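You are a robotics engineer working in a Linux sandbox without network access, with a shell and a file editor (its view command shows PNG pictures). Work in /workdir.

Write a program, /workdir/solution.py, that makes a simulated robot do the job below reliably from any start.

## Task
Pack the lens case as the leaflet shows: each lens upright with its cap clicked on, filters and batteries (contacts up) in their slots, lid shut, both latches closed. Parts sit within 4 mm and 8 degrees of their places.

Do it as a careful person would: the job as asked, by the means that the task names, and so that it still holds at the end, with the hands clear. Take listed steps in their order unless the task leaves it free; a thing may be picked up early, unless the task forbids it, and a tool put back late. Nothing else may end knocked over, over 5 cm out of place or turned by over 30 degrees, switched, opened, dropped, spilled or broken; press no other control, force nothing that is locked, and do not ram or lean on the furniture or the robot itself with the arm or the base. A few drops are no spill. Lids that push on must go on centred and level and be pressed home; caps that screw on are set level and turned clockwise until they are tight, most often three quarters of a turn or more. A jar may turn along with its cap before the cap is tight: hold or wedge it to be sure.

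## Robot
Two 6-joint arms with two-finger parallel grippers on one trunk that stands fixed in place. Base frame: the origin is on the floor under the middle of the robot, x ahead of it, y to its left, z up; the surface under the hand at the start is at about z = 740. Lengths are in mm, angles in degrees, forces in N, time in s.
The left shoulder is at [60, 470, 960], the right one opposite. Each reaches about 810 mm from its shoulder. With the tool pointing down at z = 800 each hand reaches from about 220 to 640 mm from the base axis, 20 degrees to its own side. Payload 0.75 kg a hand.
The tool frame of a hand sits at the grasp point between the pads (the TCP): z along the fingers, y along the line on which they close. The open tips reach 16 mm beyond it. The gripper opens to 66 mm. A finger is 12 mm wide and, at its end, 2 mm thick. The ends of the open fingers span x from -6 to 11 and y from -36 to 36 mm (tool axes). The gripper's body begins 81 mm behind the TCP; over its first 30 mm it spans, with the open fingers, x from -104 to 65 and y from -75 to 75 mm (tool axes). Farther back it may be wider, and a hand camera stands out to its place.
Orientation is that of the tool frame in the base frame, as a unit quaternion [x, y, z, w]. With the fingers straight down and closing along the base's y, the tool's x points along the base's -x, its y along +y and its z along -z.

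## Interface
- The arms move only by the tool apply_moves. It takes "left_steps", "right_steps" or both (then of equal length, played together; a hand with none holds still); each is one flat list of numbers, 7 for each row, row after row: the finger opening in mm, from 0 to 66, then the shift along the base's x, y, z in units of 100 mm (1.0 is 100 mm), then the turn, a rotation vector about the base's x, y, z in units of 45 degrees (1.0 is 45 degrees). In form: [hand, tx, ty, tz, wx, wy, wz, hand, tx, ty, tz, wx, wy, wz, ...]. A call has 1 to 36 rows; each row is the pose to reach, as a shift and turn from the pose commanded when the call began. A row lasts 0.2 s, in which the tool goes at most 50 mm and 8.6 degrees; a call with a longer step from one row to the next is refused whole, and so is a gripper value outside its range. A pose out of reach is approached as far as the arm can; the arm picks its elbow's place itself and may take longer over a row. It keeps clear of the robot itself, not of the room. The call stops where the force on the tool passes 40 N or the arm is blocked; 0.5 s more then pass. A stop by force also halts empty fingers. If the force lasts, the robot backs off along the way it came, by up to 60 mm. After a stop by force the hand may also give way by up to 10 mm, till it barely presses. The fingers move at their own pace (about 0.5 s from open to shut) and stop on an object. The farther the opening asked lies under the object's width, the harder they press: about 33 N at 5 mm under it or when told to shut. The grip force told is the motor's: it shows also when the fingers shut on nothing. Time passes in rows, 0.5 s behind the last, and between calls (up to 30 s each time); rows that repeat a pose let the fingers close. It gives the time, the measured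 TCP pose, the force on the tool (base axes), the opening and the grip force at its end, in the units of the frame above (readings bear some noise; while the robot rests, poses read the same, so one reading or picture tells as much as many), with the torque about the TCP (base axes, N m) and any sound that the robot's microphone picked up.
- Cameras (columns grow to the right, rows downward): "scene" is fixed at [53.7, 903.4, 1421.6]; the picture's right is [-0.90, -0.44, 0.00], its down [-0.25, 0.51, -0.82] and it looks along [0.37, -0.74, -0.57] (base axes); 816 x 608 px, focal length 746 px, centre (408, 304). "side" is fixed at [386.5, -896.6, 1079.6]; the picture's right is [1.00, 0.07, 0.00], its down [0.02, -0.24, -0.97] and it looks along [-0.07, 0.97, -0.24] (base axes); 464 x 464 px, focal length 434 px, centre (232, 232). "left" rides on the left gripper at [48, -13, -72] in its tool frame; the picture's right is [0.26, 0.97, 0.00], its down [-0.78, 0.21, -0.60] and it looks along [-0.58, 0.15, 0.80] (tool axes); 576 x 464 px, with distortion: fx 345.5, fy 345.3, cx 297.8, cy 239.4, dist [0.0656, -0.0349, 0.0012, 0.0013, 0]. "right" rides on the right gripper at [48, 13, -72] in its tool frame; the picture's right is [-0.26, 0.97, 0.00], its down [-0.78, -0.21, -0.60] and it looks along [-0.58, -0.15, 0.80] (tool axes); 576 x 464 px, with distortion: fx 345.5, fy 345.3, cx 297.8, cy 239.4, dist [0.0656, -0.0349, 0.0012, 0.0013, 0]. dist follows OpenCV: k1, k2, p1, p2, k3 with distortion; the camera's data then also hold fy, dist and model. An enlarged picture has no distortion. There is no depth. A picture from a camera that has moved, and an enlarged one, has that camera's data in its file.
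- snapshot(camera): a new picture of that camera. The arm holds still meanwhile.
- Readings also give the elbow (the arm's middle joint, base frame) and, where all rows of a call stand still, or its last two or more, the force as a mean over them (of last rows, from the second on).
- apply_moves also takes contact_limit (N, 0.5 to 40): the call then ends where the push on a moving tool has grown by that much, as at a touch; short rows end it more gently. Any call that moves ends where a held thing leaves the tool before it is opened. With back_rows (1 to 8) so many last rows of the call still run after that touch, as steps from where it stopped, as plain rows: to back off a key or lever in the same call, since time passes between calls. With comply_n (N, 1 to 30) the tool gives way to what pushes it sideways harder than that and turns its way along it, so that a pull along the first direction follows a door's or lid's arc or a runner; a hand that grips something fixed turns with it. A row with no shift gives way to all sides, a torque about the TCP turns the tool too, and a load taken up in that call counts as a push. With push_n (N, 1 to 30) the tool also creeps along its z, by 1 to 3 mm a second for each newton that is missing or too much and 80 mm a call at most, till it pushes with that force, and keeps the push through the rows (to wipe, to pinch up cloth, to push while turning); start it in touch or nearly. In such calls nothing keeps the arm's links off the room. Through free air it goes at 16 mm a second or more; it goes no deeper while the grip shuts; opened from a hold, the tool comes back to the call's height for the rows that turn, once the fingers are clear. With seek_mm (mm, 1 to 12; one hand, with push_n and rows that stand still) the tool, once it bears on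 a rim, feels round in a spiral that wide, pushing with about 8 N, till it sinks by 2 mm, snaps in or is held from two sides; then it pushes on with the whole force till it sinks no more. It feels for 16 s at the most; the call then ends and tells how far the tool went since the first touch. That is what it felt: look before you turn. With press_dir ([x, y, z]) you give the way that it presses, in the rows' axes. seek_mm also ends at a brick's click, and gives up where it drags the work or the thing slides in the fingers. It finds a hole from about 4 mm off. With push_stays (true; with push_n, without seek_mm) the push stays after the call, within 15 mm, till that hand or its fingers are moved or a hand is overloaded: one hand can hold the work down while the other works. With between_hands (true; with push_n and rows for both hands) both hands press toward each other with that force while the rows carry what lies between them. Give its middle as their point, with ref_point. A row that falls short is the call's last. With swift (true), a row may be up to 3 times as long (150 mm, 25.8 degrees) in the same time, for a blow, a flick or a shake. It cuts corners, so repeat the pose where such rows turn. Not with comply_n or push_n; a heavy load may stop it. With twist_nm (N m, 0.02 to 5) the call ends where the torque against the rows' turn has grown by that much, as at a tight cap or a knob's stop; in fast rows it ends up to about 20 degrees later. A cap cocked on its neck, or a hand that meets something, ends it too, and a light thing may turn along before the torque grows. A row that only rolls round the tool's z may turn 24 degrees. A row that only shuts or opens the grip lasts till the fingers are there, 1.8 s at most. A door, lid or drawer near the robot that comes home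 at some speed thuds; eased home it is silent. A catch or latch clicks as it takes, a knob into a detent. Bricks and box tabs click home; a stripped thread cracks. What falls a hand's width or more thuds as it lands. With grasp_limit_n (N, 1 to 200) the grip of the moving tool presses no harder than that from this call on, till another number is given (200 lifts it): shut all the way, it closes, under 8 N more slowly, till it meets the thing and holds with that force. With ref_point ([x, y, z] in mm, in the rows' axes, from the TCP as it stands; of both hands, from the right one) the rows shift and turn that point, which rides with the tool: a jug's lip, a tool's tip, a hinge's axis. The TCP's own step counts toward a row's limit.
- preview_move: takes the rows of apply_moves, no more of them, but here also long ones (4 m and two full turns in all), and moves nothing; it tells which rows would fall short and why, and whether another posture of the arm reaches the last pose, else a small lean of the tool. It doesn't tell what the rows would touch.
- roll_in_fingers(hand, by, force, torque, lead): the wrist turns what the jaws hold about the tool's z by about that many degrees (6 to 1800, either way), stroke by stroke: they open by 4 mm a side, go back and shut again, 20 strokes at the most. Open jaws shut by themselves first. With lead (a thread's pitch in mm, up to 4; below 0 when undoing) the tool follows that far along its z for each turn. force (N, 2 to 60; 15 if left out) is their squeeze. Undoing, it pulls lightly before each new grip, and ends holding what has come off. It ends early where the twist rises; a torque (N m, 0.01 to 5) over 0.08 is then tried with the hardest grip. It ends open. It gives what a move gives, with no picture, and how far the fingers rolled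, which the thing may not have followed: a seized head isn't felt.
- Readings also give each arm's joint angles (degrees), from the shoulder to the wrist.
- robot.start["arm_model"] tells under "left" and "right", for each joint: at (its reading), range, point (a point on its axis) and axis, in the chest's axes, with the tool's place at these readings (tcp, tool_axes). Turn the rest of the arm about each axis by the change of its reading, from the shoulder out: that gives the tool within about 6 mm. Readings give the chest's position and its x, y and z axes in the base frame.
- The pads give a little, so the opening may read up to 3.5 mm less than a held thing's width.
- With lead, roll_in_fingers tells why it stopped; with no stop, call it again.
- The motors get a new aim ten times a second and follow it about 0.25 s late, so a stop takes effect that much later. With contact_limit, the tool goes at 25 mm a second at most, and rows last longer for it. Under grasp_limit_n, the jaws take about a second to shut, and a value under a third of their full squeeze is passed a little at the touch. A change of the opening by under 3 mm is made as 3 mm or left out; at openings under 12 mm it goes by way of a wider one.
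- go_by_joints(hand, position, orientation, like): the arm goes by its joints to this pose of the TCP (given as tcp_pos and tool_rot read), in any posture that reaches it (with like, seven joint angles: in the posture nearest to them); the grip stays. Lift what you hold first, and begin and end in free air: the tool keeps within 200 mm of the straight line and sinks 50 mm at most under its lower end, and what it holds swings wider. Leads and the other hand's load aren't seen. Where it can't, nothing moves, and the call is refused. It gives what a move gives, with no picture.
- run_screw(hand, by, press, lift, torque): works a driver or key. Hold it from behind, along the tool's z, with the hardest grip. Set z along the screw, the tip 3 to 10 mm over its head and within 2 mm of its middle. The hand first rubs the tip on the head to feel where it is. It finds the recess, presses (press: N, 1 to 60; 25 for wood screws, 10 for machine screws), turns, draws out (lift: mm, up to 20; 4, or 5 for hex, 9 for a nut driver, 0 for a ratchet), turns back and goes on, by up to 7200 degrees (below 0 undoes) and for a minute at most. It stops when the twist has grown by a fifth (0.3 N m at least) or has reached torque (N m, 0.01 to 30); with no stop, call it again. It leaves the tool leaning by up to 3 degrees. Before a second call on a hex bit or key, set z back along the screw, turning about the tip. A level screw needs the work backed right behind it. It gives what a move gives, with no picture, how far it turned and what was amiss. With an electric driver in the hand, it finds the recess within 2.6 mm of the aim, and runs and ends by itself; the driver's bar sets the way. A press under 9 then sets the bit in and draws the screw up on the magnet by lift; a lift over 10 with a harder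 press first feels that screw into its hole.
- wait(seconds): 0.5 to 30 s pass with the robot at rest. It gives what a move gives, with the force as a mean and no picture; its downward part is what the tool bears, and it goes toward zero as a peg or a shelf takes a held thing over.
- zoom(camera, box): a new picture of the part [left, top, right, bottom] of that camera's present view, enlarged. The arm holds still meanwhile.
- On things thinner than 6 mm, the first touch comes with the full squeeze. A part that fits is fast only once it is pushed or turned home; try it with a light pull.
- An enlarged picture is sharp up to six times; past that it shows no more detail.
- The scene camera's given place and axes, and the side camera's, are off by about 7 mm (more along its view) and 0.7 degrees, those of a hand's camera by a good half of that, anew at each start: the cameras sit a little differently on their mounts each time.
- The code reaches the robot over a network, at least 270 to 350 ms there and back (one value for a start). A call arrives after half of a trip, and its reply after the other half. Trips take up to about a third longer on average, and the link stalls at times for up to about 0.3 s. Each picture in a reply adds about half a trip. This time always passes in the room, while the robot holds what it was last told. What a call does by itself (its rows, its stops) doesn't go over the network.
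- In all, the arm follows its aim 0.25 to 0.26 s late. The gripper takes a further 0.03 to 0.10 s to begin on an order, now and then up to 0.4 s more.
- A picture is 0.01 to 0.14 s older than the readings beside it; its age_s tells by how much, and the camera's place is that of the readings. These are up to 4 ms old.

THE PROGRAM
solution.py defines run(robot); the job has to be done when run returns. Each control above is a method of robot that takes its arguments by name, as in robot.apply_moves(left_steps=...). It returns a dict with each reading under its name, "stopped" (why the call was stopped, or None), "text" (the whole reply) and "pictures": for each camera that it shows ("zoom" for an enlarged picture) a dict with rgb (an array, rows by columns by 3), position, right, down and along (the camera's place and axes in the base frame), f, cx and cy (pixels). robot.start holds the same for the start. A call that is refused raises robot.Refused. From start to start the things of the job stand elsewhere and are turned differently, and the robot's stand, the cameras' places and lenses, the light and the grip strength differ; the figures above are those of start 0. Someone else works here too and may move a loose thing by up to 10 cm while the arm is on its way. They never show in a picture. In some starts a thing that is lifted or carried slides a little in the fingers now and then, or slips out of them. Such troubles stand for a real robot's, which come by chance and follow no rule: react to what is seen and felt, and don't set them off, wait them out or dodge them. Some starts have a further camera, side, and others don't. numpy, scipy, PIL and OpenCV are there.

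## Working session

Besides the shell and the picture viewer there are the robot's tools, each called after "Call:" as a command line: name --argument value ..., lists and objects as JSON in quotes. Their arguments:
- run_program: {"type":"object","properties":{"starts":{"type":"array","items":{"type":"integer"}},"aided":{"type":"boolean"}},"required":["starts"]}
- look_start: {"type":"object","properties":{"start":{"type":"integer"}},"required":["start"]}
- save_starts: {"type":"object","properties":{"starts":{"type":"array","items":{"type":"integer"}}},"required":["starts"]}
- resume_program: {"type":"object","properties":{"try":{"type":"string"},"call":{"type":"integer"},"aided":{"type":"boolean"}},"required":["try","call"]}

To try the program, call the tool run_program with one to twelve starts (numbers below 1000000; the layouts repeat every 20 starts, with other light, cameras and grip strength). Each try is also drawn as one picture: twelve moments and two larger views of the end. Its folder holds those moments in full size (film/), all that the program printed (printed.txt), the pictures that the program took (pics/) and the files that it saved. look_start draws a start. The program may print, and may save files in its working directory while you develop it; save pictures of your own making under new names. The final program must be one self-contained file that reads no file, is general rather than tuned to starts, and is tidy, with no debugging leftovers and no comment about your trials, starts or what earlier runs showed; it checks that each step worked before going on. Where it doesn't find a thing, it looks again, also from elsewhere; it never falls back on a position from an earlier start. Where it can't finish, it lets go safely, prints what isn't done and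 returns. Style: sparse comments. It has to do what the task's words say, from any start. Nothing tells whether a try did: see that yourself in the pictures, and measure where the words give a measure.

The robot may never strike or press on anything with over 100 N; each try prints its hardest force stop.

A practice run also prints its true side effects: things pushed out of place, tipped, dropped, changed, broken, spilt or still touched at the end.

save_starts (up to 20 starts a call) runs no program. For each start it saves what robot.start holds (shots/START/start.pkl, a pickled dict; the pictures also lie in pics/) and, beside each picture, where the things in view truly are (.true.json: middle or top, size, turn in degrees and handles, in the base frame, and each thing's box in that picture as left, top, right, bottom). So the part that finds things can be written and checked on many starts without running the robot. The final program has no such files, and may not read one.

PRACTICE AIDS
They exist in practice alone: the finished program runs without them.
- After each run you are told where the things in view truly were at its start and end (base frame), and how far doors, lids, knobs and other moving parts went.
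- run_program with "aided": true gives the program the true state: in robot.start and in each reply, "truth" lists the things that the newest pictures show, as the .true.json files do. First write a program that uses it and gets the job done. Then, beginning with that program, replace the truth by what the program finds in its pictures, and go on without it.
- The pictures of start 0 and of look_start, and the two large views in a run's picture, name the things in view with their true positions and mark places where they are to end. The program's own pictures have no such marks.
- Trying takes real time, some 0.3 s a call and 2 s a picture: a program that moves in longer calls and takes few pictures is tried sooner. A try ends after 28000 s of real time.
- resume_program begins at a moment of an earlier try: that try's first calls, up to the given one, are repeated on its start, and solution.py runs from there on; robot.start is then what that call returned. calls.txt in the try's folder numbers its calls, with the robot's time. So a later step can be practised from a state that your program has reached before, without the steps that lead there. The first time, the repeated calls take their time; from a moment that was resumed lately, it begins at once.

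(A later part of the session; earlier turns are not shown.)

Call:
run_program --starts '[1012,1013,1014,1015,1016,1017,1018,1019,1020,1021,1022,1023]'

```text
start 1012: the program ran to its end; ended at 1109 s after 439 calls; force stops 0; side effects: none; picture: runs/036_start1012/film.png
truly, at the start (base frame, mm): wide lens middle [426.0, 217.0, 776.0], turned -65.0 degrees; normal lens middle [544.0, 357.0, 779.0], turned -5.0 degrees; portrait lens middle [525.0, 245.0, 782.0], turned -90.0 degrees; long lens middle [453.0, 354.0, 785.0], turned 9.0 degrees; amber filter middle [330.0, -245.0, 778.0], turned -90.0 degrees; daylight filter middle [330.0, -295.0, 778.0], turned -90.0 degrees; dense filter middle [330.0, -195.0, 778.0], turned -90.0 degrees; camera battery middle [313.0, 386.0, 779.0], turned -32.0 degrees; camera battery middle [351.0, 286.0, 779.0], turned -126.0 degrees; wide lens cap middle [550.0, -319.0, 756.0], turned 16.0 degrees; normal lens cap middle [459.0, -177.0, 756.0], turned -128.0 degrees; portrait lens cap middle [562.0, -193.0, 756.0], turned -108.0 degrees; long lens cap middle [468.0, -357.0, 756.0], turned -79.0 degrees; left case latch middle [287.0, 105.0, 780.0], turned to 75.0 degrees (shut 0.0, open 75.0); lens case middle [399.0, 20.0, 773.0], turned -90.0 degrees; lens case lid middle [552.0, 20.0, 882.0], turned to 100.0 degrees (shut 0.0, open 100.0)
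truly, at the end (base frame, mm): wide lens middle [432.0, 122.0, 784.0], turned 15.0 degrees; normal lens middle [434.0, 60.0, 787.0], turned 109.0 degrees; portrait lens middle [433.0, -8.0, 790.0], turned -131.0 degrees; long lens middle [434.0, -82.0, 793.0], turned 179.0 degrees; amber filter middle [355.0, 132.0, 784.0], turned 90.0 degrees; daylight filter middle [354.0, 89.0, 784.0], turned 90.0 degrees; dense filter middle [355.0, 47.0, 784.0], turned 90.0 degrees; camera battery middle [355.0, -20.0, 787.0], turned 90.0 degrees; camera battery middle [356.0, -81.0, 787.0], turned -90.0 degrees; wide lens cap middle [432.0, 122.0, 812.0], turned -57.0 degrees; normal lens cap middle [434.0, 60.0, 818.0], turned 162.0 degrees; portrait lens cap middle [433.0, -8.0, 824.0], turned -168.0 degrees; long lens cap middle [434.0, -82.0, 830.0], turned 103.0 degrees; right case latch middle [307.0, -65.0, 795.0], turned to -0.0 degrees (shut 0.0, open 75.0); left case latch middle [307.0, 105.0, 795.0], turned to -0.0 degrees (shut 0.0, open 75.0); white lead middle [640.0, -276.0, 743.0]
truly, parts that move: left case latch turns from 0 (shut) to 75 (open) degrees: 75 at the start, -0 to 75 on the way, -0 at the end; lens case lid turns from 0 (shut) to 100 (open) degrees: 100 at the start, -0 to 100 on the way, -0 at the end; right case latch turns from 0 (shut) to 75 (open) degrees: 75 at the start, -0 to 75 on the way, -0 at the end
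The case is packed, shut and latched.

start 1013: the program ran to its end; ended at 1083 s after 447 calls; force stops 0; side effects: none; picture: runs/036_start1013/film.png
truly, at the start (base frame, mm): wide lens middle [485.0, 471.0, 762.0], turned -175.0 degrees; normal lens middle [525.0, 345.0, 779.0], turned -90.0 degrees; portrait lens middle [490.0, 249.0, 782.0], turned 57.0 degrees; long lens middle [405.0, 347.0, 785.0], turned 26.0 degrees; amber filter middle [330.0, -245.0, 778.0], turned -90.0 degrees; daylight filter middle [330.0, -295.0, 778.0], turned -90.0 degrees; dense filter middle [330.0, -195.0, 778.0], turned -90.0 degrees; camera battery middle [419.0, 271.0, 779.0], turned -99.0 degrees; camera battery middle [329.0, 302.0, 779.0], turned -139.0 degrees; wide lens cap middle [540.0, -347.0, 756.0], turned -122.0 degrees; normal lens cap middle [352.0, -364.0, 756.0], turned -138.0 degrees; portrait lens cap middle [494.0, -199.0, 756.0], turned -180.0 degrees; long lens cap middle [409.0, -277.0, 756.0], turned -177.0 degrees; left case latch middle [287.0, 105.0, 780.0], turned to 75.0 degrees (shut 0.0, open 75.0); right case latch middle [287.0, -65.0, 780.0], turned to 75.0 degrees (shut 0.0, open 75.0); lens case middle [399.0, 20.0, 773.0], turned -90.0 degrees
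truly, at the end (base frame, mm): wide lens middle [433.0, 123.0, 784.0], turned 58.0 degrees; normal lens middle [433.0, 62.0, 787.0], turned 102.0 degrees; portrait lens middle [434.0, -9.0, 790.0], turned 135.0 degrees; long lens middle [433.0, -83.0, 793.0], turned 115.0 degrees; amber filter middle [355.0, 131.0, 784.0], turned 90.0 degrees; daylight filter middle [355.0, 89.0, 784.0], turned 90.0 degrees; dense filter middle [355.0, 47.0, 784.0], turned 90.0 degrees; camera battery middle [356.0, -81.0, 787.0], turned 90.0 degrees; camera battery middle [355.0, -20.0, 787.0], turned -90.0 degrees; wide lens cap middle [433.0, 123.0, 812.0], turned 28.0 degrees; normal lens cap middle [433.0, 62.0, 818.0], turned 55.0 degrees; portrait lens cap middle [434.0, -9.0, 824.0], turned 179.0 degrees; long lens cap middle [433.0, -83.0, 830.0], turned -16.0 degrees; right case latch middle [308.0, -65.0, 795.0], turned to -0.0 degrees (shut 0.0, open 75.0); left case latch middle [308.0, 105.0, 795.0], turned to -0.0 degrees (shut 0.0, open 75.0); leaflet middle [691.0, 436.0, 873.0], turned -92.0 degrees
truly, parts that move: left case latch turns from 0 (shut) to 75 (open) degrees: 75 at the start, -0 to 75 on the way, -0 at the end; right case latch turns from 0 (shut) to 75 (open) degrees: 75 at the start, -0 to 75 on the way, -0 at the end; lens case lid turns from 0 (shut) to 100 (open) degrees: 100 at the start, -0 to 100 on the way, -0 at the end
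The case is packed, shut and latched.

start 1014: the program ran to its end; ended at 1101 s after 469 calls; force stops 0; side effects: none; picture: runs/036_start1014/film.png
truly, at the start (base frame, mm): wide lens middle [435.0, 219.0, 776.0], turned 31.0 degrees; normal lens middle [531.0, 406.0, 779.0], turned 97.0 degrees; portrait lens middle [549.0, 264.0, 782.0], turned 125.0 degrees; long lens middle [394.0, 348.0, 785.0], turned -171.0 degrees; amber filter middle [330.0, -245.0, 778.0], turned -90.0 degrees; daylight filter middle [330.0, -295.0, 778.0], turned -90.0 degrees; dense filter middle [330.0, -195.0, 778.0], turned -90.0 degrees; camera battery middle [291.0, 286.0, 779.0], turned -72.0 degrees; camera battery middle [344.0, 257.0, 779.0], turned -85.0 degrees; wide lens cap middle [288.0, -372.0, 756.0], turned -26.0 degrees; normal lens cap middle [430.0, -205.0, 756.0], turned -90.0 degrees; portrait lens cap middle [581.0, -255.0, 753.0], turned -61.0 degrees; long lens cap middle [485.0, -341.0, 756.0], turned -23.0 degrees; left case latch middle [287.0, 105.0, 780.0], turned to 75.0 degrees (shut 0.0, open 75.0); lens case middle [399.0, 20.0, 773.0], turned -90.0 degrees; lens case lid middle [552.0, 20.0, 882.0], turned to 100.0 degrees (shut 0.0, open 100.0)
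truly, at the end (base frame, mm): wide lens middle [431.0, 122.0, 784.0], turned -166.0 degrees; normal lens middle [433.0, 61.0, 787.0], turned 128.0 degrees; portrait lens middle [433.0, -9.0, 790.0], turned 95.0 degrees; long lens middle [433.0, -83.0, 793.0], turned -59.0 degrees; amber filter middle [354.0, 132.0, 784.0], turned 90.0 degrees; daylight filter middle [355.0, 89.0, 784.0], turned 90.0 degrees; dense filter middle [355.0, 47.0, 784.0], turned 90.0 degrees; camera battery middle [355.0, -80.0, 787.0], turned 90.0 degrees; camera battery middle [354.0, -20.0, 787.0], turned -90.0 degrees; wide lens cap middle [431.0, 122.0, 812.0], turned -148.0 degrees; normal lens cap middle [433.0, 61.0, 818.0], turned 153.0 degrees; portrait lens cap middle [433.0, -9.0, 824.0], turned -34.0 degrees; long lens cap middle [433.0, -83.0, 830.0], turned 59.0 degrees; right case latch middle [307.0, -65.0, 795.0], turned to -0.0 degrees (shut 0.0, open 75.0); left case latch middle [307.0, 105.0, 795.0], turned to -0.0 degrees (shut 0.0, open 75.0); leaflet middle [712.0, 388.0, 873.0], turned -92.0 degrees
truly, parts that move: left case latch turns from 0 (shut) to 75 (open) degrees: 75 at the start, -0 to 75 on the way, -0 at the end; lens case lid turns from 0 (shut) to 100 (open) degrees: 100 at the start, -0 to 100 on the way, -0 at the end; right case latch turns from 0 (shut) to 75 (open) degrees: 75 at the start, -0 to 75 on the way, -0 at the end
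The case is packed, shut and latched.

start 1015: the program ran to its end; ended at 1188 s after 461 calls; force stops 0; side effects: none; picture: runs/036_start1015/film.png
truly, at the start (base frame, mm): wide lens middle [429.0, 411.0, 776.0], turned 174.0 degrees; normal lens middle [547.0, 402.0, 779.0], turned -41.0 degrees; portrait lens middle [552.0, 219.0, 782.0], turned -155.0 degrees; long lens middle [394.0, 337.0, 785.0], turned -94.0 degrees; amber filter middle [330.0, -245.0, 778.0], turned -90.0 degrees; daylight filter middle [330.0, -295.0, 778.0], turned -90.0 degrees; dense filter middle [330.0, -195.0, 778.0], turned -90.0 degrees; camera battery middle [330.0, 255.0, 779.0], turned -90.0 degrees; camera battery middle [319.0, 391.0, 779.0], turned -113.0 degrees; wide lens cap middle [462.0, -378.0, 756.0], turned 15.0 degrees; normal lens cap middle [568.0, -324.0, 756.0], turned 60.0 degrees; portrait lens cap middle [546.0, -188.0, 756.0], turned -178.0 degrees; long lens cap middle [430.0, -300.0, 756.0], turned -90.0 degrees; right case latch middle [287.0, -65.0, 780.0], turned to 75.0 degrees (shut 0.0, open 75.0); left case latch middle [287.0, 105.0, 780.0], turned to 75.0 degrees (shut 0.0, open 75.0); lens case lid middle [552.0, 20.0, 882.0], turned to 100.0 degrees (shut 0.0, open 100.0)
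truly, at the end (base frame, mm): wide lens middle [433.0, 123.0, 784.0], turned -6.0 degrees; long lens middle [432.0, -81.0, 793.0], turned 97.0 degrees; amber filter middle [355.0, 134.0, 784.0], turned 90.0 degrees; daylight filter middle [356.0, 91.0, 784.0], turned 90.0 degrees; dense filter middle [354.0, 50.0, 784.0], turned 90.0 degrees; camera battery middle [354.0, -79.0, 787.0], turned 90.0 degrees; camera battery middle [356.0, -20.0, 787.0], turned 89.0 degrees; wide lens cap middle [433.0, 123.0, 812.0], turned -142.0 degrees; normal lens cap middle [434.0, 62.0, 818.0], turned 138.0 degrees; portrait lens cap middle [433.0, -6.0, 824.0], turned 166.0 degrees; long lens cap middle [432.0, -81.0, 830.0], turned 31.0 degrees; right case latch middle [307.0, -64.0, 795.0], turned to -0.0 degrees (shut 0.0, open 75.0); left case latch middle [307.0, 106.0, 795.0], turned to -0.0 degrees (shut 0.0, open 75.0); white lead middle [640.0, -276.0, 743.0]; leaflet middle [726.0, 395.0, 873.0], turned -89.0 degrees
truly, parts that move: right case latch turns from 0 (shut) to 75 (open) degrees: 75 at the start, -0 to 75 on the way, -0 at the end; left case latch turns from 0 (shut) to 75 (open) degrees: 75 at the start, -0 to 75 on the way, -0 at the end; lens case lid turns from 0 (shut) to 100 (open) degrees: 100 at the start, -0 to 100 on the way, -0 at the end
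The case is packed, shut and latched.

start 1016: the program ran to its end; ended at 1152 s after 482 calls; force stops 0; side effects: none; picture: runs/036_start1016/film.png
truly, at the start (base frame, mm): wide lens middle [231.0, 202.0, 762.0], turned 97.0 degrees; normal lens middle [494.0, 234.0, 779.0], turned -13.0 degrees; portrait lens middle [406.0, 220.0, 782.0], turned 136.0 degrees; long lens middle [479.0, 372.0, 785.0], turned -62.0 degrees; amber filter middle [330.0, -245.0, 778.0], turned -90.0 degrees; daylight filter middle [330.0, -295.0, 778.0], turned -90.0 degrees; dense filter middle [330.0, -195.0, 778.0], turned -90.0 degrees; camera battery middle [344.0, 395.0, 779.0], turned 83.0 degrees; camera battery middle [316.0, 303.0, 779.0], turned 88.0 degrees; wide lens cap middle [567.0, -322.0, 756.0], turned -49.0 degrees; normal lens cap middle [411.0, -189.0, 756.0], turned 30.0 degrees; portrait lens cap middle [568.0, -201.0, 756.0], turned 167.0 degrees; long lens cap middle [371.0, -346.0, 756.0], turned -10.0 degrees; left case latch middle [287.0, 105.0, 780.0], turned to 75.0 degrees (shut 0.0, open 75.0); right case latch middle [287.0, -65.0, 780.0], turned to 75.0 degrees (shut 0.0, open 75.0); lens case middle [399.0, 20.0, 773.0], turned -90.0 degrees
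truly, at the end (base frame, mm): wide lens middle [434.0, 121.0, 784.0], turned 25.0 degrees; normal lens middle [432.0, 60.0, 787.0], turned 64.0 degrees; portrait lens middle [433.0, -9.0, 790.0], turned -108.0 degrees; long lens middle [434.0, -81.0, 793.0], turned 36.0 degrees; amber filter middle [355.0, 130.0, 784.0], turned 90.0 degrees; daylight filter middle [355.0, 88.0, 784.0], turned 90.0 degrees; dense filter middle [355.0, 47.0, 784.0], turned 90.0 degrees; camera battery middle [354.0, -20.0, 787.0], turned -90.0 degrees; camera battery middle [355.0, -81.0, 787.0], turned -90.0 degrees; wide lens cap middle [434.0, 121.0, 812.0], turned 85.0 degrees; normal lens cap middle [432.0, 60.0, 818.0], turned -71.0 degrees; portrait lens cap middle [433.0, -9.0, 824.0], turned 64.0 degrees; long lens cap middle [434.0, -81.0, 830.0], turned 176.0 degrees; right case latch middle [307.0, -66.0, 795.0], turned to -0.0 degrees (shut 0.0, open 75.0); left case latch middle [307.0, 104.0, 795.0], turned to -0.0 degrees (shut 0.0, open 75.0); leaflet middle [720.0, 427.0, 873.0], turned -88.0 degrees
truly, parts that move: left case latch turns from 0 (shut) to 75 (open) degrees: 75 at the start, -0 to 75 on the way, -0 at the end; right case latch turns from 0 (shut) to 75 (open) degrees: 75 at the start, -0 to 75 on the way, -0 at the end; lens case lid turns from 0 (shut) to 100 (open) degrees: 100 at the start, -0 to 100 on the way, -0 at the end
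The case is packed, shut and latched.

start 1017: the program ran to its end; ended at 1084 s after 435 calls; force stops 0; side effects: none; picture: runs/036_start1017/film.png
truly, at the start (base frame, mm): wide lens middle [472.0, 441.0, 770.0], turned 27.0 degrees; normal lens middle [543.0, 316.0, 779.0], turned 52.0 degrees; portrait lens middle [261.0, 312.0, 777.0], turned 5.0 degrees; long lens middle [447.0, 334.0, 785.0], turned -157.0 degrees; amber filter middle [330.0, -245.0, 778.0], turned -90.0 degrees; daylight filter middle [330.0, -295.0, 778.0], turned -90.0 degrees; dense filter middle [330.0, -195.0, 778.0], turned -90.0 degrees; camera battery middle [368.0, 285.0, 779.0], turned 50.0 degrees; camera battery middle [341.0, 372.0, 779.0], turned 23.0 degrees; wide lens cap middle [559.0, -283.0, 756.0], turned 156.0 degrees; normal lens cap middle [527.0, -374.0, 756.0], turned -81.0 degrees; portrait lens cap middle [467.0, -182.0, 756.0], turned -81.0 degrees; long lens cap middle [449.0, -279.0, 756.0], turned 34.0 degrees; right case latch middle [287.0, -65.0, 780.0], turned to 75.0 degrees (shut 0.0, open 75.0); lens case middle [399.0, 20.0, 773.0], turned -90.0 degrees; left case latch middle [287.0, 105.0, 780.0], turned to 75.0 degrees (shut 0.0, open 75.0)
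truly, at the end (base frame, mm): wide lens middle [433.0, 124.0, 784.0], turned -123.0 degrees; normal lens middle [433.0, 61.0, 787.0], turned 41.0 degrees; portrait lens middle [434.0, -7.0, 790.0], turned 133.0 degrees; long lens middle [433.0, -81.0, 793.0], turned -48.0 degrees; amber filter middle [355.0, 132.0, 784.0], turned 90.0 degrees; daylight filter middle [356.0, 90.0, 784.0], turned 90.0 degrees; dense filter middle [355.0, 47.0, 784.0], turned 90.0 degrees; camera battery middle [354.0, -79.0, 787.0], turned 90.0 degrees; camera battery middle [354.0, -19.0, 787.0], turned 90.0 degrees; wide lens cap middle [433.0, 124.0, 812.0], turned 95.0 degrees; normal lens cap middle [433.0, 61.0, 818.0], turned 135.0 degrees; long lens cap middle [433.0, -81.0, 830.0], turned -30.0 degrees; right case latch middle [307.0, -65.0, 795.0], turned to -0.0 degrees (shut 0.0, open 75.0); left case latch middle [307.0, 105.0, 795.0], turned to -0.0 degrees (shut 0.0, open 75.0); leaflet middle [710.0, 398.0, 873.0], turned -84.0 degrees; white lead middle [640.0, -276.0, 743.0]
truly, parts that move: right case latch turns from 0 (shut) to 75 (open) degrees: 75 at the start, -0 to 75 on the way, -0 at the end; left case latch turns from 0 (shut) to 75 (open) degrees: 75 at the start, -0 to 75 on the way, -0 at the end; lens case lid turns from 0 (shut) to 100 (open) degrees: 100 at the start, -0 to 100 on the way, -0 at the end
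The case is packed, shut and latched.

start 1018: the program ran to its end; ended at 1159 s after 464 calls; force stops 0; side effects: none; picture: runs/036_start1018/film.png
truly, at the start (base frame, mm): wide lens middle [395.0, 262.0, 776.0], turned 19.0 degrees; normal lens middle [559.0, 467.0, 779.0], turned -3.0 degrees; portrait lens middle [525.0, 295.0, 782.0], turned -90.0 degrees; long lens middle [358.0, 438.0, 785.0], turned -83.0 degrees; amber filter middle [330.0, -195.0, 778.0], turned -90.0 degrees; daylight filter middle [330.0, -245.0, 778.0], turned -90.0 degrees; dense filter middle [330.0, -145.0, 778.0], turned -90.0 degrees; camera battery middle [413.0, 344.0, 779.0], turned -84.0 degrees; camera battery middle [288.0, 427.0, 779.0], turned 146.0 degrees; wide lens cap middle [567.0, -315.0, 756.0], turned 2.0 degrees; normal lens cap middle [475.0, -123.0, 756.0], turned 135.0 degrees; portrait lens cap middle [560.0, -167.0, 756.0], turned 100.0 degrees; long lens cap middle [452.0, -246.0, 756.0], turned -96.0 degrees; right case latch middle [287.0, -15.0, 780.0], turned to 75.0 degrees (shut 0.0, open 75.0); lens case middle [399.0, 70.0, 773.0], turned -90.0 degrees; lens case lid middle [552.0, 70.0, 882.0], turned to 100.0 degrees (shut 0.0, open 100.0)
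truly, at the end (base frame, mm): wide lens middle [432.0, 172.0, 784.0], turned 5.0 degrees; normal lens middle [433.0, 109.0, 787.0], turned -14.0 degrees; portrait lens middle [434.0, 41.0, 790.0], turned -11.0 degrees; long lens middle [432.0, -31.0, 793.0], turned 91.0 degrees; amber filter middle [355.0, 182.0, 784.0], turned -90.0 degrees; daylight filter middle [355.0, 140.0, 784.0], turned 90.0 degrees; dense filter middle [355.0, 97.0, 784.0], turned 90.0 degrees; camera battery middle [355.0, 31.0, 787.0], turned -90.0 degrees; camera battery middle [355.0, -30.0, 787.0], turned -90.0 degrees; wide lens cap middle [432.0, 172.0, 812.0], turned 76.0 degrees; normal lens cap middle [433.0, 109.0, 818.0], turned 73.0 degrees; portrait lens cap middle [434.0, 41.0, 824.0], turned 78.0 degrees; long lens cap middle [432.0, -31.0, 830.0], turned 41.0 degrees; left case latch middle [307.0, 155.0, 795.0], turned to -0.0 degrees (shut 0.0, open 75.0); right case latch middle [307.0, -15.0, 795.0], turned to -0.0 degrees (shut 0.0, open 75.0); leaflet middle [711.0, 480.0, 873.0], turned -90.0 degrees
truly, parts that move: right case latch turns from 0 (shut) to 75 (open) degrees: 75 at the start, -0 to 75 on the way, -0 at the end; lens case lid turns from 0 (shut) to 100 (open) degrees: 100 at the start, -0 to 100 on the way, -0 at the end; left case latch turns from 0 (shut) to 75 (open) degrees: 75 at the start, -0 to 75 on the way, -0 at the end
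The case is packed, shut and latched.

start 1019: the program ran to its end; ended at 1090 s after 439 calls; force stops 0; side effects: none; picture: runs/036_start1019/film.png
truly, at the start (base frame, mm): wide lens middle [498.0, 409.0, 776.0], turned 177.0 degrees; normal lens middle [515.0, 343.0, 779.0], turned -15.0 degrees; portrait lens middle [514.0, 260.0, 782.0], turned -58.0 degrees; long lens middle [410.0, 391.0, 785.0], turned -116.0 degrees; amber filter middle [330.0, -245.0, 778.0], turned -90.0 degrees; daylight filter middle [330.0, -295.0, 778.0], turned -90.0 degrees; dense filter middle [330.0, -195.0, 778.0], turned -90.0 degrees; camera battery middle [333.0, 286.0, 779.0], turned -50.0 degrees; camera battery middle [441.0, 282.0, 779.0], turned -10.0 degrees; wide lens cap middle [296.0, -368.0, 756.0], turned -168.0 degrees; normal lens cap middle [467.0, -200.0, 756.0], turned -110.0 degrees; portrait lens cap middle [561.0, -169.0, 756.0], turned 106.0 degrees; long lens cap middle [451.0, -318.0, 756.0], turned 2.0 degrees; right case latch middle [287.0, -65.0, 780.0], turned to 75.0 degrees (shut 0.0, open 75.0); left case latch middle [287.0, 105.0, 780.0], turned to 75.0 degrees (shut 0.0, open 75.0); lens case lid middle [552.0, 20.0, 882.0], turned to 100.0 degrees (shut 0.0, open 100.0)
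truly, at the end (base frame, mm): wide lens middle [433.0, 122.0, 784.0], turned -59.0 degrees; normal lens middle [434.0, 61.0, 787.0], turned 151.0 degrees; portrait lens middle [433.0, -9.0, 790.0], turned 33.0 degrees; long lens middle [433.0, -82.0, 793.0], turned 63.0 degrees; amber filter middle [355.0, 132.0, 784.0], turned 90.0 degrees; daylight filter middle [355.0, 90.0, 784.0], turned 90.0 degrees; dense filter middle [354.0, 48.0, 784.0], turned 90.0 degrees; camera battery middle [355.0, -21.0, 787.0], turned 90.0 degrees; camera battery middle [354.0, -80.0, 787.0], turned -90.0 degrees; wide lens cap middle [433.0, 122.0, 812.0], turned 76.0 degrees; normal lens cap middle [434.0, 61.0, 818.0], turned 143.0 degrees; portrait lens cap middle [433.0, -9.0, 824.0], turned 44.0 degrees; long lens cap middle [433.0, -82.0, 830.0], turned 123.0 degrees; left case latch middle [307.0, 105.0, 795.0], turned to -0.0 degrees (shut 0.0, open 75.0); right case latch middle [307.0, -65.0, 795.0], turned to -0.0 degrees (shut 0.0, open 75.0); leaflet middle [696.0, 424.0, 873.0], turned -93.0 degrees
truly, parts that move: right case latch turns from 0 (shut) to 75 (open) degrees: 75 at the start, -0 to 75 on the way, -0 at the end; left case latch turns from 0 (shut) to 75 (open) degrees: 75 at the start, -0 to 75 on the way, -0 at the end; lens case lid turns from 0 (shut) to 100 (open) degrees: 100 at the start, -0 to 100 on the way, -0 at the end
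The case is packed, shut and latched.

start 1020: the program ran to its end; ended at 1038 s after 436 calls; force stops 0; side effects: none; picture: runs/036_start1020/film.png
truly, at the start (base frame, mm): wide lens middle [431.0, 207.0, 776.0], turned 0.0 degrees; normal lens middle [518.0, 407.0, 779.0], turned 146.0 degrees; portrait lens middle [525.0, 245.0, 782.0], turned -90.0 degrees; long lens middle [284.0, 255.0, 785.0], turned -52.0 degrees; amber filter middle [330.0, -245.0, 778.0], turned -90.0 degrees; daylight filter middle [330.0, -295.0, 778.0], turned -90.0 degrees; dense filter middle [330.0, -195.0, 778.0], turned -90.0 degrees; camera battery middle [379.0, 277.0, 779.0], turned 100.0 degrees; camera battery middle [393.0, 346.0, 779.0], turned 111.0 degrees; wide lens cap middle [341.0, -344.0, 756.0], turned 3.0 degrees; normal lens cap middle [580.0, -304.0, 753.0], turned -13.0 degrees; portrait lens cap middle [477.0, -200.0, 756.0], turned -156.0 degrees; long lens cap middle [430.0, -300.0, 756.0], turned -90.0 degrees; left case latch middle [287.0, 105.0, 780.0], turned to 75.0 degrees (shut 0.0, open 75.0); lens case middle [399.0, 20.0, 773.0], turned -90.0 degrees; lens case lid middle [552.0, 20.0, 882.0], turned to 100.0 degrees (shut 0.0, open 100.0)
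truly, at the end (base frame, mm): wide lens middle [433.0, 124.0, 784.0], turned -59.0 degrees; normal lens middle [434.0, 60.0, 787.0], turned 7.0 degrees; portrait lens middle [434.0, -7.0, 790.0], turned -117.0 degrees; long lens middle [433.0, -80.0, 793.0], turned 104.0 degrees; amber filter middle [356.0, 132.0, 784.0], turned 90.0 degrees; daylight filter middle [356.0, 91.0, 784.0], turned 90.0 degrees; dense filter middle [355.0, 47.0, 784.0], turned 90.0 degrees; camera battery middle [356.0, -81.0, 787.0], turned -90.0 degrees; camera battery middle [355.0, -20.0, 787.0], turned 90.0 degrees; wide lens cap middle [433.0, 124.0, 812.0], turned -63.0 degrees; normal lens cap middle [434.0, 60.0, 818.0], turned 26.0 degrees; portrait lens cap middle [434.0, -7.0, 824.0], turned -169.0 degrees; long lens cap middle [433.0, -80.0, 830.0], turned 104.0 degrees; right case latch middle [307.0, -65.0, 795.0], turned to -0.0 degrees (shut 0.0, open 75.0); left case latch middle [307.0, 105.0, 795.0], turned to -0.0 degrees (shut 0.0, open 75.0); leaflet middle [691.0, 380.0, 873.0], turned -92.0 degrees
truly, parts that move: left case latch turns from 0 (shut) to 75 (open) degrees: 75 at the start, -0 to 75 on the way, -0 at the end; lens case lid turns from 0 (shut) to 100 (open) degrees: 100 at the start, -0 to 100 on the way, -0 at the end; right case latch turns from 0 (shut) to 75 (open) degrees: 75 at the start, -0 to 75 on the way, -0 at the end
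The case is packed, shut and latched.

start 1021: the program ran to its end; ended at 1147 s after 465 calls; force stops 0; side effects: none; picture: runs/036_start1021/film.png
truly, at the start (base frame, mm): wide lens middle [426.0, 212.0, 776.0], turned 165.0 degrees; normal lens middle [541.0, 480.0, 764.0], turned -6.0 degrees; portrait lens middle [557.0, 290.0, 782.0], turned 94.0 degrees; long lens middle [437.0, 335.0, 785.0], turned 149.0 degrees; amber filter middle [330.0, -245.0, 778.0], turned -90.0 degrees; daylight filter middle [330.0, -295.0, 778.0], turned -90.0 degrees; dense filter middle [330.0, -195.0, 778.0], turned -90.0 degrees; camera battery middle [316.0, 294.0, 779.0], turned -25.0 degrees; camera battery middle [302.0, 378.0, 779.0], turned 167.0 degrees; wide lens cap middle [430.0, -378.0, 756.0], turned 90.0 degrees; normal lens cap middle [411.0, -182.0, 756.0], turned 37.0 degrees; portrait lens cap middle [539.0, -163.0, 756.0], turned -177.0 degrees; long lens cap middle [477.0, -267.0, 756.0], turned 97.0 degrees; left case latch middle [287.0, 105.0, 780.0], turned to 75.0 degrees (shut 0.0, open 75.0); lens case lid middle [552.0, 20.0, 882.0], turned to 100.0 degrees (shut 0.0, open 100.0); right case latch middle [287.0, -65.0, 780.0], turned to 75.0 degrees (shut 0.0, open 75.0)
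truly, at the end (base frame, mm): wide lens middle [432.0, 121.0, 784.0], turned 146.0 degrees; normal lens middle [433.0, 61.0, 787.0], turned 0.0 degrees; portrait lens middle [433.0, -9.0, 790.0], turned 87.0 degrees; long lens middle [434.0, -82.0, 793.0], turned -93.0 degrees; amber filter middle [355.0, 130.0, 784.0], turned 90.0 degrees; daylight filter middle [356.0, 89.0, 784.0], turned 90.0 degrees; dense filter middle [354.0, 46.0, 784.0], turned 90.0 degrees; camera battery middle [355.0, -80.0, 787.0], turned -90.0 degrees; normal lens cap middle [433.0, 61.0, 818.0], turned -49.0 degrees; portrait lens cap middle [433.0, -9.0, 824.0], turned 96.0 degrees; long lens cap middle [434.0, -82.0, 830.0], turned -50.0 degrees; right case latch middle [307.0, -66.0, 795.0], turned to -0.0 degrees (shut 0.0, open 75.0); left case latch middle [307.0, 104.0, 795.0], turned to -0.0 degrees (shut 0.0, open 75.0); white lead middle [640.0, -276.0, 743.0]
truly, parts that move: left case latch turns from 0 (shut) to 75 (open) degrees: 75 at the start, -0 to 75 on the way, -0 at the end; lens case lid turns from 0 (shut) to 100 (open) degrees: 100 at the start, -0 to 100 on the way, -0 at the end; right case latch turns from 0 (shut) to 75 (open) degrees: 75 at the start, -0 to 75 on the way, -0 at the end
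The case is packed, shut and latched.

start 1022: the program ran to its end; ended at 993 s after 401 calls; force stops 0; side effects: none; picture: runs/036_start1022/film.png
truly, at the start (base frame, mm): wide lens middle [293.0, 234.0, 776.0], turned 47.0 degrees; normal lens middle [313.0, 399.0, 779.0], turned -170.0 degrees; portrait lens middle [416.0, 224.0, 782.0], turned -16.0 degrees; long lens middle [425.0, 345.0, 785.0], turned -90.0 degrees; amber filter middle [330.0, -245.0, 778.0], turned -90.0 degrees; daylight filter middle [330.0, -295.0, 778.0], turned -90.0 degrees; dense filter middle [330.0, -195.0, 778.0], turned -90.0 degrees; camera battery middle [502.0, 371.0, 779.0], turned 161.0 degrees; camera battery middle [331.0, 317.0, 779.0], turned -132.0 degrees; wide lens cap middle [544.0, -366.0, 756.0], turned 66.0 degrees; normal lens cap middle [407.0, -189.0, 756.0], turned -75.0 degrees; portrait lens cap middle [573.0, -190.0, 756.0], turned 158.0 degrees; long lens cap middle [444.0, -327.0, 756.0], turned -147.0 degrees; left case latch middle [287.0, 105.0, 780.0], turned to 75.0 degrees (shut 0.0, open 75.0); lens case lid middle [552.0, 20.0, 882.0], turned to 100.0 degrees (shut 0.0, open 100.0); lens case middle [399.0, 20.0, 773.0], turned -90.0 degrees
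truly, at the end (base frame, mm): wide lens middle [433.0, 123.0, 784.0], turned -175.0 degrees; normal lens middle [433.0, 61.0, 787.0], turned 37.0 degrees; portrait lens middle [434.0, -7.0, 790.0], turned 165.0 degrees; long lens middle [433.0, -83.0, 793.0], turned 15.0 degrees; amber filter middle [355.0, 131.0, 784.0], turned 90.0 degrees; daylight filter middle [354.0, 90.0, 784.0], turned 90.0 degrees; dense filter middle [355.0, 47.0, 784.0], turned 90.0 degrees; camera battery middle [356.0, -21.0, 787.0], turned 90.0 degrees; camera battery middle [354.0, -80.0, 787.0], turned -90.0 degrees; wide lens cap middle [433.0, 123.0, 812.0], turned -130.0 degrees; normal lens cap middle [433.0, 61.0, 818.0], turned 180.0 degrees; portrait lens cap middle [434.0, -7.0, 824.0], turned 120.0 degrees; long lens cap middle [433.0, -83.0, 830.0], turned -2.0 degrees; right case latch middle [307.0, -65.0, 795.0], turned to -0.0 degrees (shut 0.0, open 75.0); left case latch middle [307.0, 105.0, 795.0], turned to -0.0 degrees (shut 0.0, open 75.0); white lead middle [640.0, -276.0, 743.0]
truly, parts that move: left case latch turns from 0 (shut) to 75 (open) degrees: 75 at the start, -0 to 75 on the way, -0 at the end; lens case lid turns from 0 (shut) to 100 (open) degrees: 100 at the start, -0 to 100 on the way, -0 at the end; right case latch turns from 0 (shut) to 75 (open) degrees: 75 at the start, -0 to 75 on the way, -0 at the end
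The case is packed, shut and latched.

start 1023: the program ran to its end; ended at 1090 s after 432 calls; force stops 0; side effects: none; picture: runs/036_start1023/film.png
truly, at the start (base frame, mm): wide lens middle [425.0, 245.0, 776.0], turned -90.0 degrees; normal lens middle [528.0, 388.0, 779.0], turned 26.0 degrees; portrait lens middle [504.0, 213.0, 782.0], turned 6.0 degrees; long lens middle [442.0, 393.0, 785.0], turned -23.0 degrees; amber filter middle [330.0, -245.0, 778.0], turned -90.0 degrees; daylight filter middle [330.0, -295.0, 778.0], turned -90.0 degrees; dense filter middle [330.0, -195.0, 778.0], turned -90.0 degrees; camera battery middle [293.0, 380.0, 779.0], turned 167.0 degrees; camera battery middle [373.0, 259.0, 779.0], turned 0.0 degrees; wide lens cap middle [347.0, -372.0, 756.0], turned -110.0 degrees; normal lens cap middle [442.0, -175.0, 756.0], turned 34.0 degrees; portrait lens cap middle [525.0, -205.0, 756.0], turned -90.0 degrees; long lens cap middle [504.0, -300.0, 756.0], turned 5.0 degrees; left case latch middle [287.0, 105.0, 780.0], turned to 75.0 degrees (shut 0.0, open 75.0); right case latch middle [287.0, -65.0, 780.0], turned to 75.0 degrees (shut 0.0, open 75.0); lens case middle [399.0, 20.0, 773.0], turned -90.0 degrees
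truly, at the end (base frame, mm): wide lens middle [433.0, 122.0, 784.0], turned 60.0 degrees; normal lens middle [434.0, 61.0, 787.0], turned -19.0 degrees; portrait lens middle [433.0, -8.0, 790.0], turned 77.0 degrees; long lens middle [434.0, -82.0, 793.0], turned 159.0 degrees; amber filter middle [354.0, 130.0, 784.0], turned 90.0 degrees; daylight filter middle [354.0, 88.0, 784.0], turned 90.0 degrees; dense filter middle [354.0, 46.0, 784.0], turned 90.0 degrees; camera battery middle [356.0, -81.0, 787.0], turned -89.0 degrees; camera battery middle [355.0, -19.0, 787.0], turned 90.0 degrees; portrait lens cap middle [433.0, -8.0, 824.0], turned -163.0 degrees; long lens cap middle [434.0, -82.0, 830.0], turned 141.0 degrees; right case latch middle [307.0, -65.0, 795.0], turned to -0.0 degrees (shut 0.0, open 75.0); left case latch middle [307.0, 105.0, 795.0], turned to -0.0 degrees (shut 0.0, open 75.0); leaflet middle [692.0, 392.0, 873.0], turned -87.0 degrees; white lead middle [640.0, -276.0, 743.0]
truly, parts that move: left case latch turns from 0 (shut) to 75 (open) degrees: 75 at the start, -0 to 75 on the way, -0 at the end; right case latch turns from 0 (shut) to 75 (open) degrees: 75 at the start, -0 to 75 on the way, -0 at the end; lens case lid turns from 0 (shut) to 100 (open) degrees: 100 at the start, -0 to 100 on the way, -0 at the end
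The case is packed, shut and latched.
```

```bash
cd /workdir; cat tools/endpics.py; python3 tools/endpics.py 036 4 && cp tmp/m.png tmp/m4.png && python3 tools/endpics.py 036 5 && cp tmp/m.png tmp/m5.png
```

```text
"""endpics.py NNN k : montage of the k-th last picture of each run"""
import sys,glob,os,numpy as np
from PIL import Image,ImageDraw
runs=sorted(glob.glob(f'/workdir/runs/{sys.argv[1]}_*'));k=int(sys.argv[2]);W,H=480,387
M=Image.new('RGB',(4*W,(len(runs)+3)//4*H))
for i,d in enumerate(runs):
    fs=sorted(glob.glob(d+'/pics/*.png'),key=lambda f:int(os.path.basename(f).split('_')[0]))
    a=np.array(Image.open(fs[-k]).convert('RGB').resize((W,H),Image.LANCZOS))/255
    im=Image.fromarray(np.uint8(255*a**0.75));ImageDraw.Draw(im).text((4,4),d.split('start')[1],fill=(255,0,255));M.paste(im,(i%4*W,i//4*H))
M.save('/workdir/tmp/m.png')
```

View /workdir/tmp/m4.png

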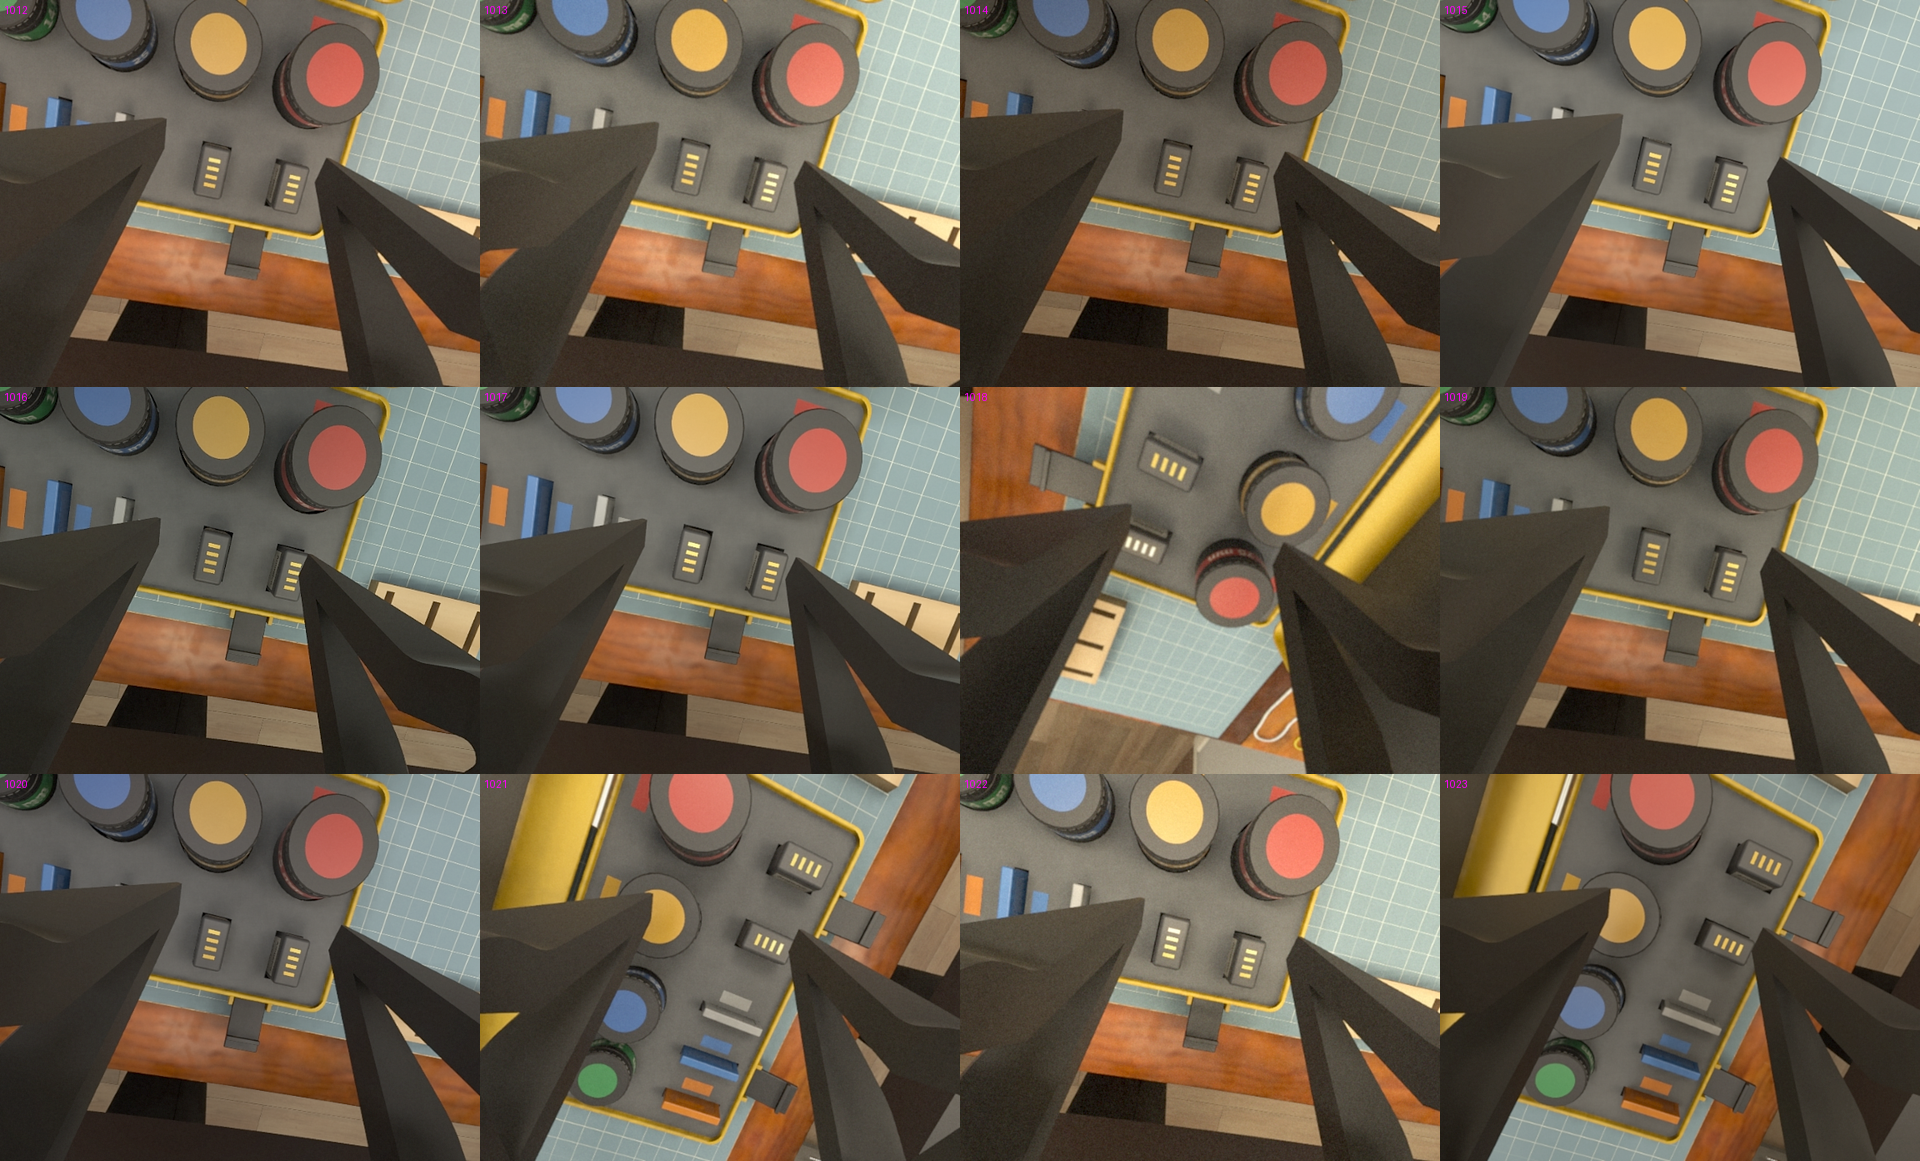

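View /workdir/tmp/m5.png

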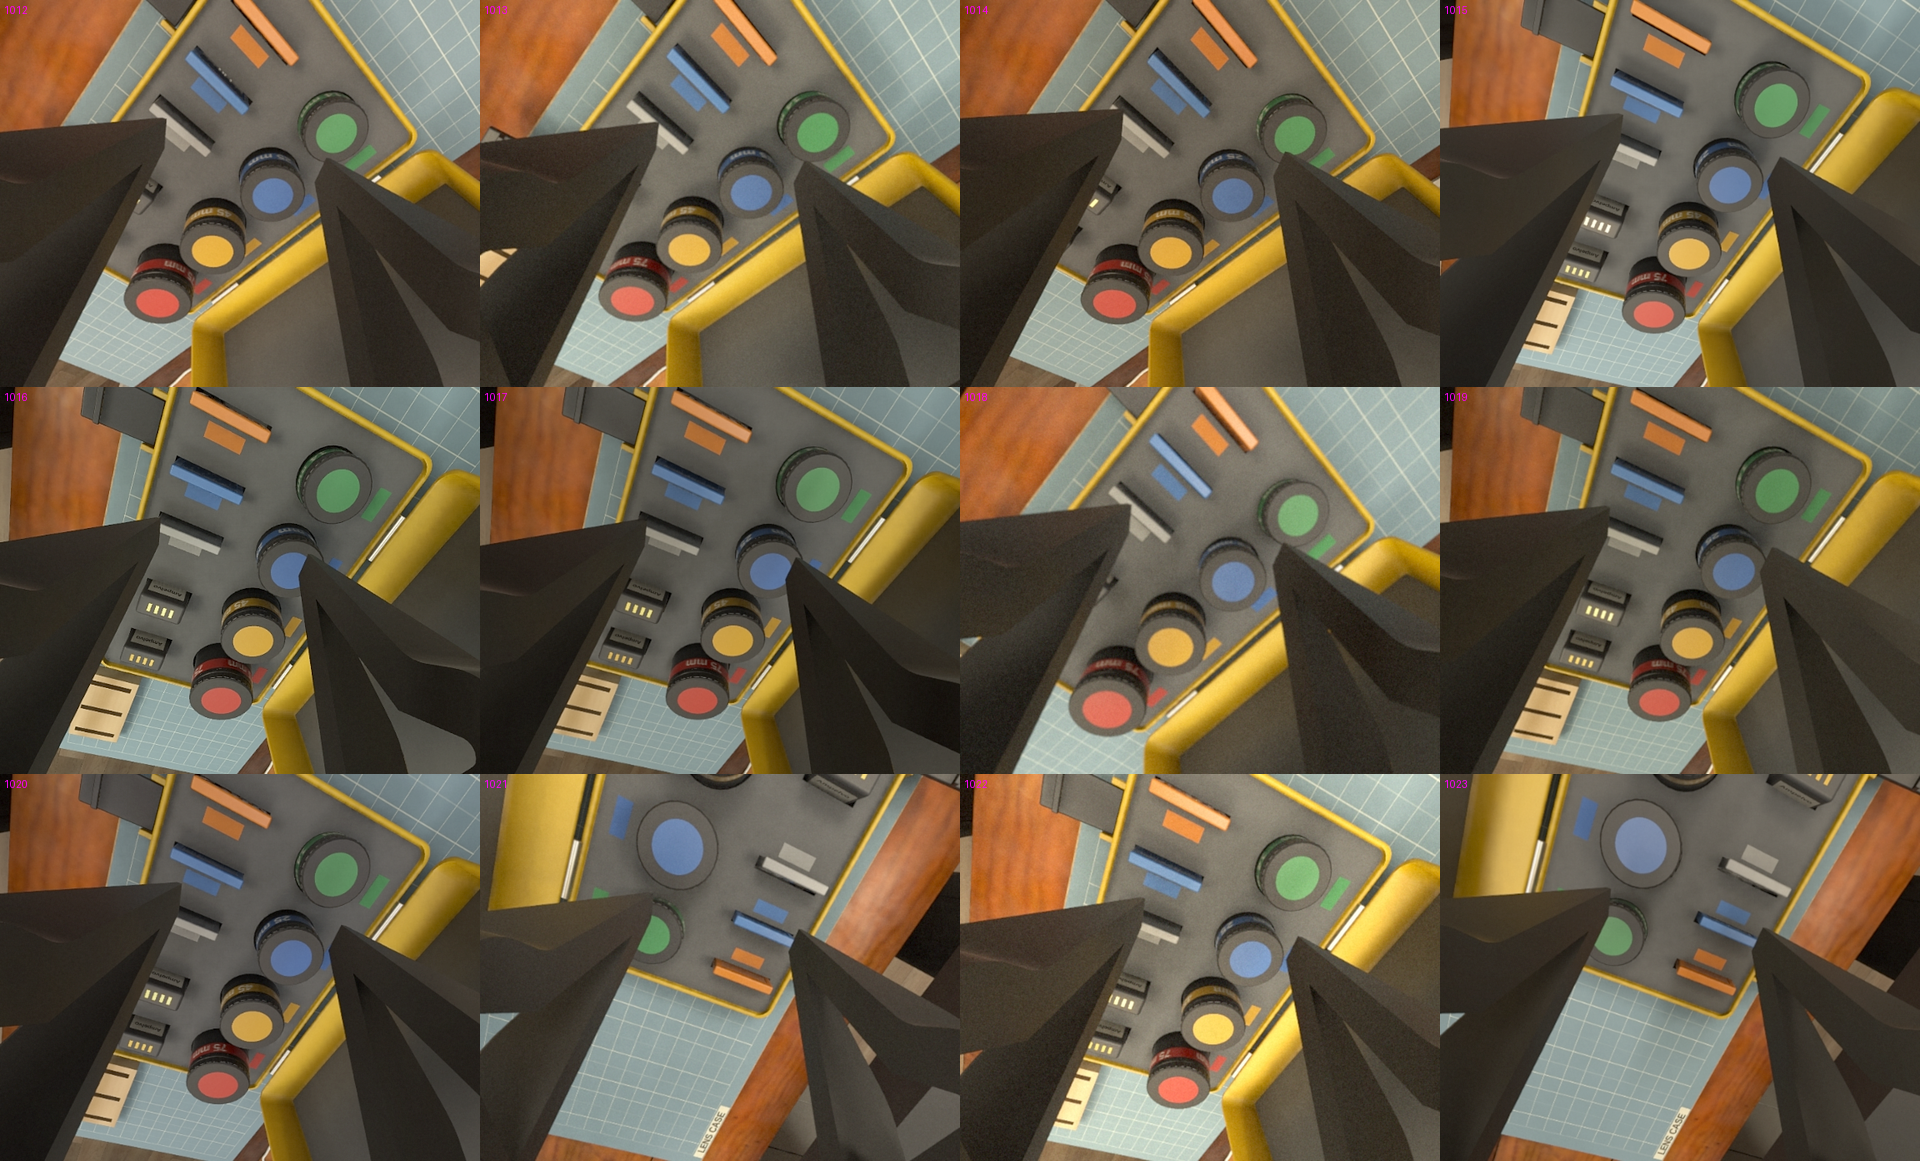

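```bash
cd /workdir && ls runs/036_start1021; head -5 runs/036_start1021/calls.txt | cut -c1-200; grep -c -i snap runs/036_*/calls.txt | head -3; cat tools/setb.py; python3 tools/setb.py 036
```

```text
calls.txt
film
film.png
pics
printed.txt
solution.py
1 1.7 s wait
2 2.1 s snapshot
3 6.3 s wait
4 6.7 s snapshot
5 11.1 s go_by_joints
runs/036_start1012/calls.txt:123
runs/036_start1013/calls.txt:128
runs/036_start1014/calls.txt:136
"""setb.py NNN [starts]: pictures before and after each recovery"""
import sys,glob,os,numpy as np
from PIL import Image,ImageDraw
runs=sorted(glob.glob(f'/workdir/runs/{sys.argv[1]}_*'));W,H=300,242;tiles=[]
for d in runs:
    if sys.argv[2:] and d.split('start')[1] not in sys.argv[2:]: continue
    calls=[l.split() for l in open(d+'/calls.txt') if l.split()[0].isdigit()]
    fs=sorted((f for f in glob.glob(d+'/pics/*.png') if not os.path.basename(f).startswith('000')),key=lambda f:int(os.path.basename(f).split('_')[0]))
    at=dict(zip([int(c[0]) for c in calls if c[3]=='snapshot'],fs))
    for c in calls:
        n=int(c[0])
        if c[3]=='wait' and n>4:
            ks=[max(k for k in at if k<n)]+sorted(k for k in at if k>n)[:2]
            print(d[-4:],n,ks,[(x[0],x[1]) for x in calls if ks[0]<=int(x[0])<=n])
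            for k in ks:
                a=np.array(Image.open(at[k]).convert('RGB').resize((W,H),Image.LANCZOS))/255
                im=Image.fromarray(np.uint8(255*a**0.75));ImageDraw.Draw(im).text((4,4),f'{d[-4:]} {k} (w{n})',fill=(255,0,255));tiles.append(im)
M=Image.new('RGB',(6*W,(len(tiles)+5)//6*H))
for i,t in enumerate(tiles): M.paste(t,(i%6*W,i//6*H))
M.save('/workdir/tmp/m.png')
1012 273 [267, 276, 279] [('267', '676.7'), ('268', '679.7'), ('269', '681.3'), ('270', '683.9'), ('271', '685.1'), ('272', '686.4'), ('273', '687.8')]
1012 285 [284, 288, 290] [('284', '711.4'), ('285', '713.1')]
1013 77 [73, 79, 82] [('73', '206.2'), ('74', '209.3'), ('75', '210.6'), ('76', '211.8'), ('77', '213.2')]
1013 156 [155, 159, 161] [('155', '393.0'), ('156', '394.8')]
1014 196 [194, 199, 202] [('194', '462.1'), ('195', '465.0'), ('196', '466.3')]
1014 302 [301, 305, 307] [('301', '687.6'), ('302', '689.2')]
1014 362 [356, 365, 368] [('356', '806.5'), ('357', '809.6'), ('358', '811.0'), ('359', '813.5'), ('360', '814.7'), ('361', '816.0'), ('362', '817.3')]
1015 201 [200, 204, 206] [('200', '528.1'), ('201', '529.7')]
1016 329 [328, 332, 334] [('328', '772.9'), ('329', '774.5')]
1016 367 [365, 369, 371] [('365', '855.8'), ('366', '860.1'), ('367', '861.3')]
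1017 85 [84, 88, 90] [('84', '225.8'), ('85', '227.3')]
1019 253 [247, 256, 259] [('247', '616.7'), ('248', '619.5'), ('249', '621.0'), ('250', '623.5'), ('251', '624.7'), ('252', '626.0'), ('253', '627.4')]
1020 45 [44, 48, 50] [('44', '116.4'), ('45', '118.0')]
1020 117 [116, 120, 122] [('116', '278.3'), ('117', '279.8')]
1020 291 [287, 293, 296] [('287', '657.4'), ('288', '659.4'), ('289', '676.6'), ('290', '677.9'), ('291', '679.2')]
1021 252 [251, 255, 257] [('251', '625.1'), ('252', '626.8')]
```

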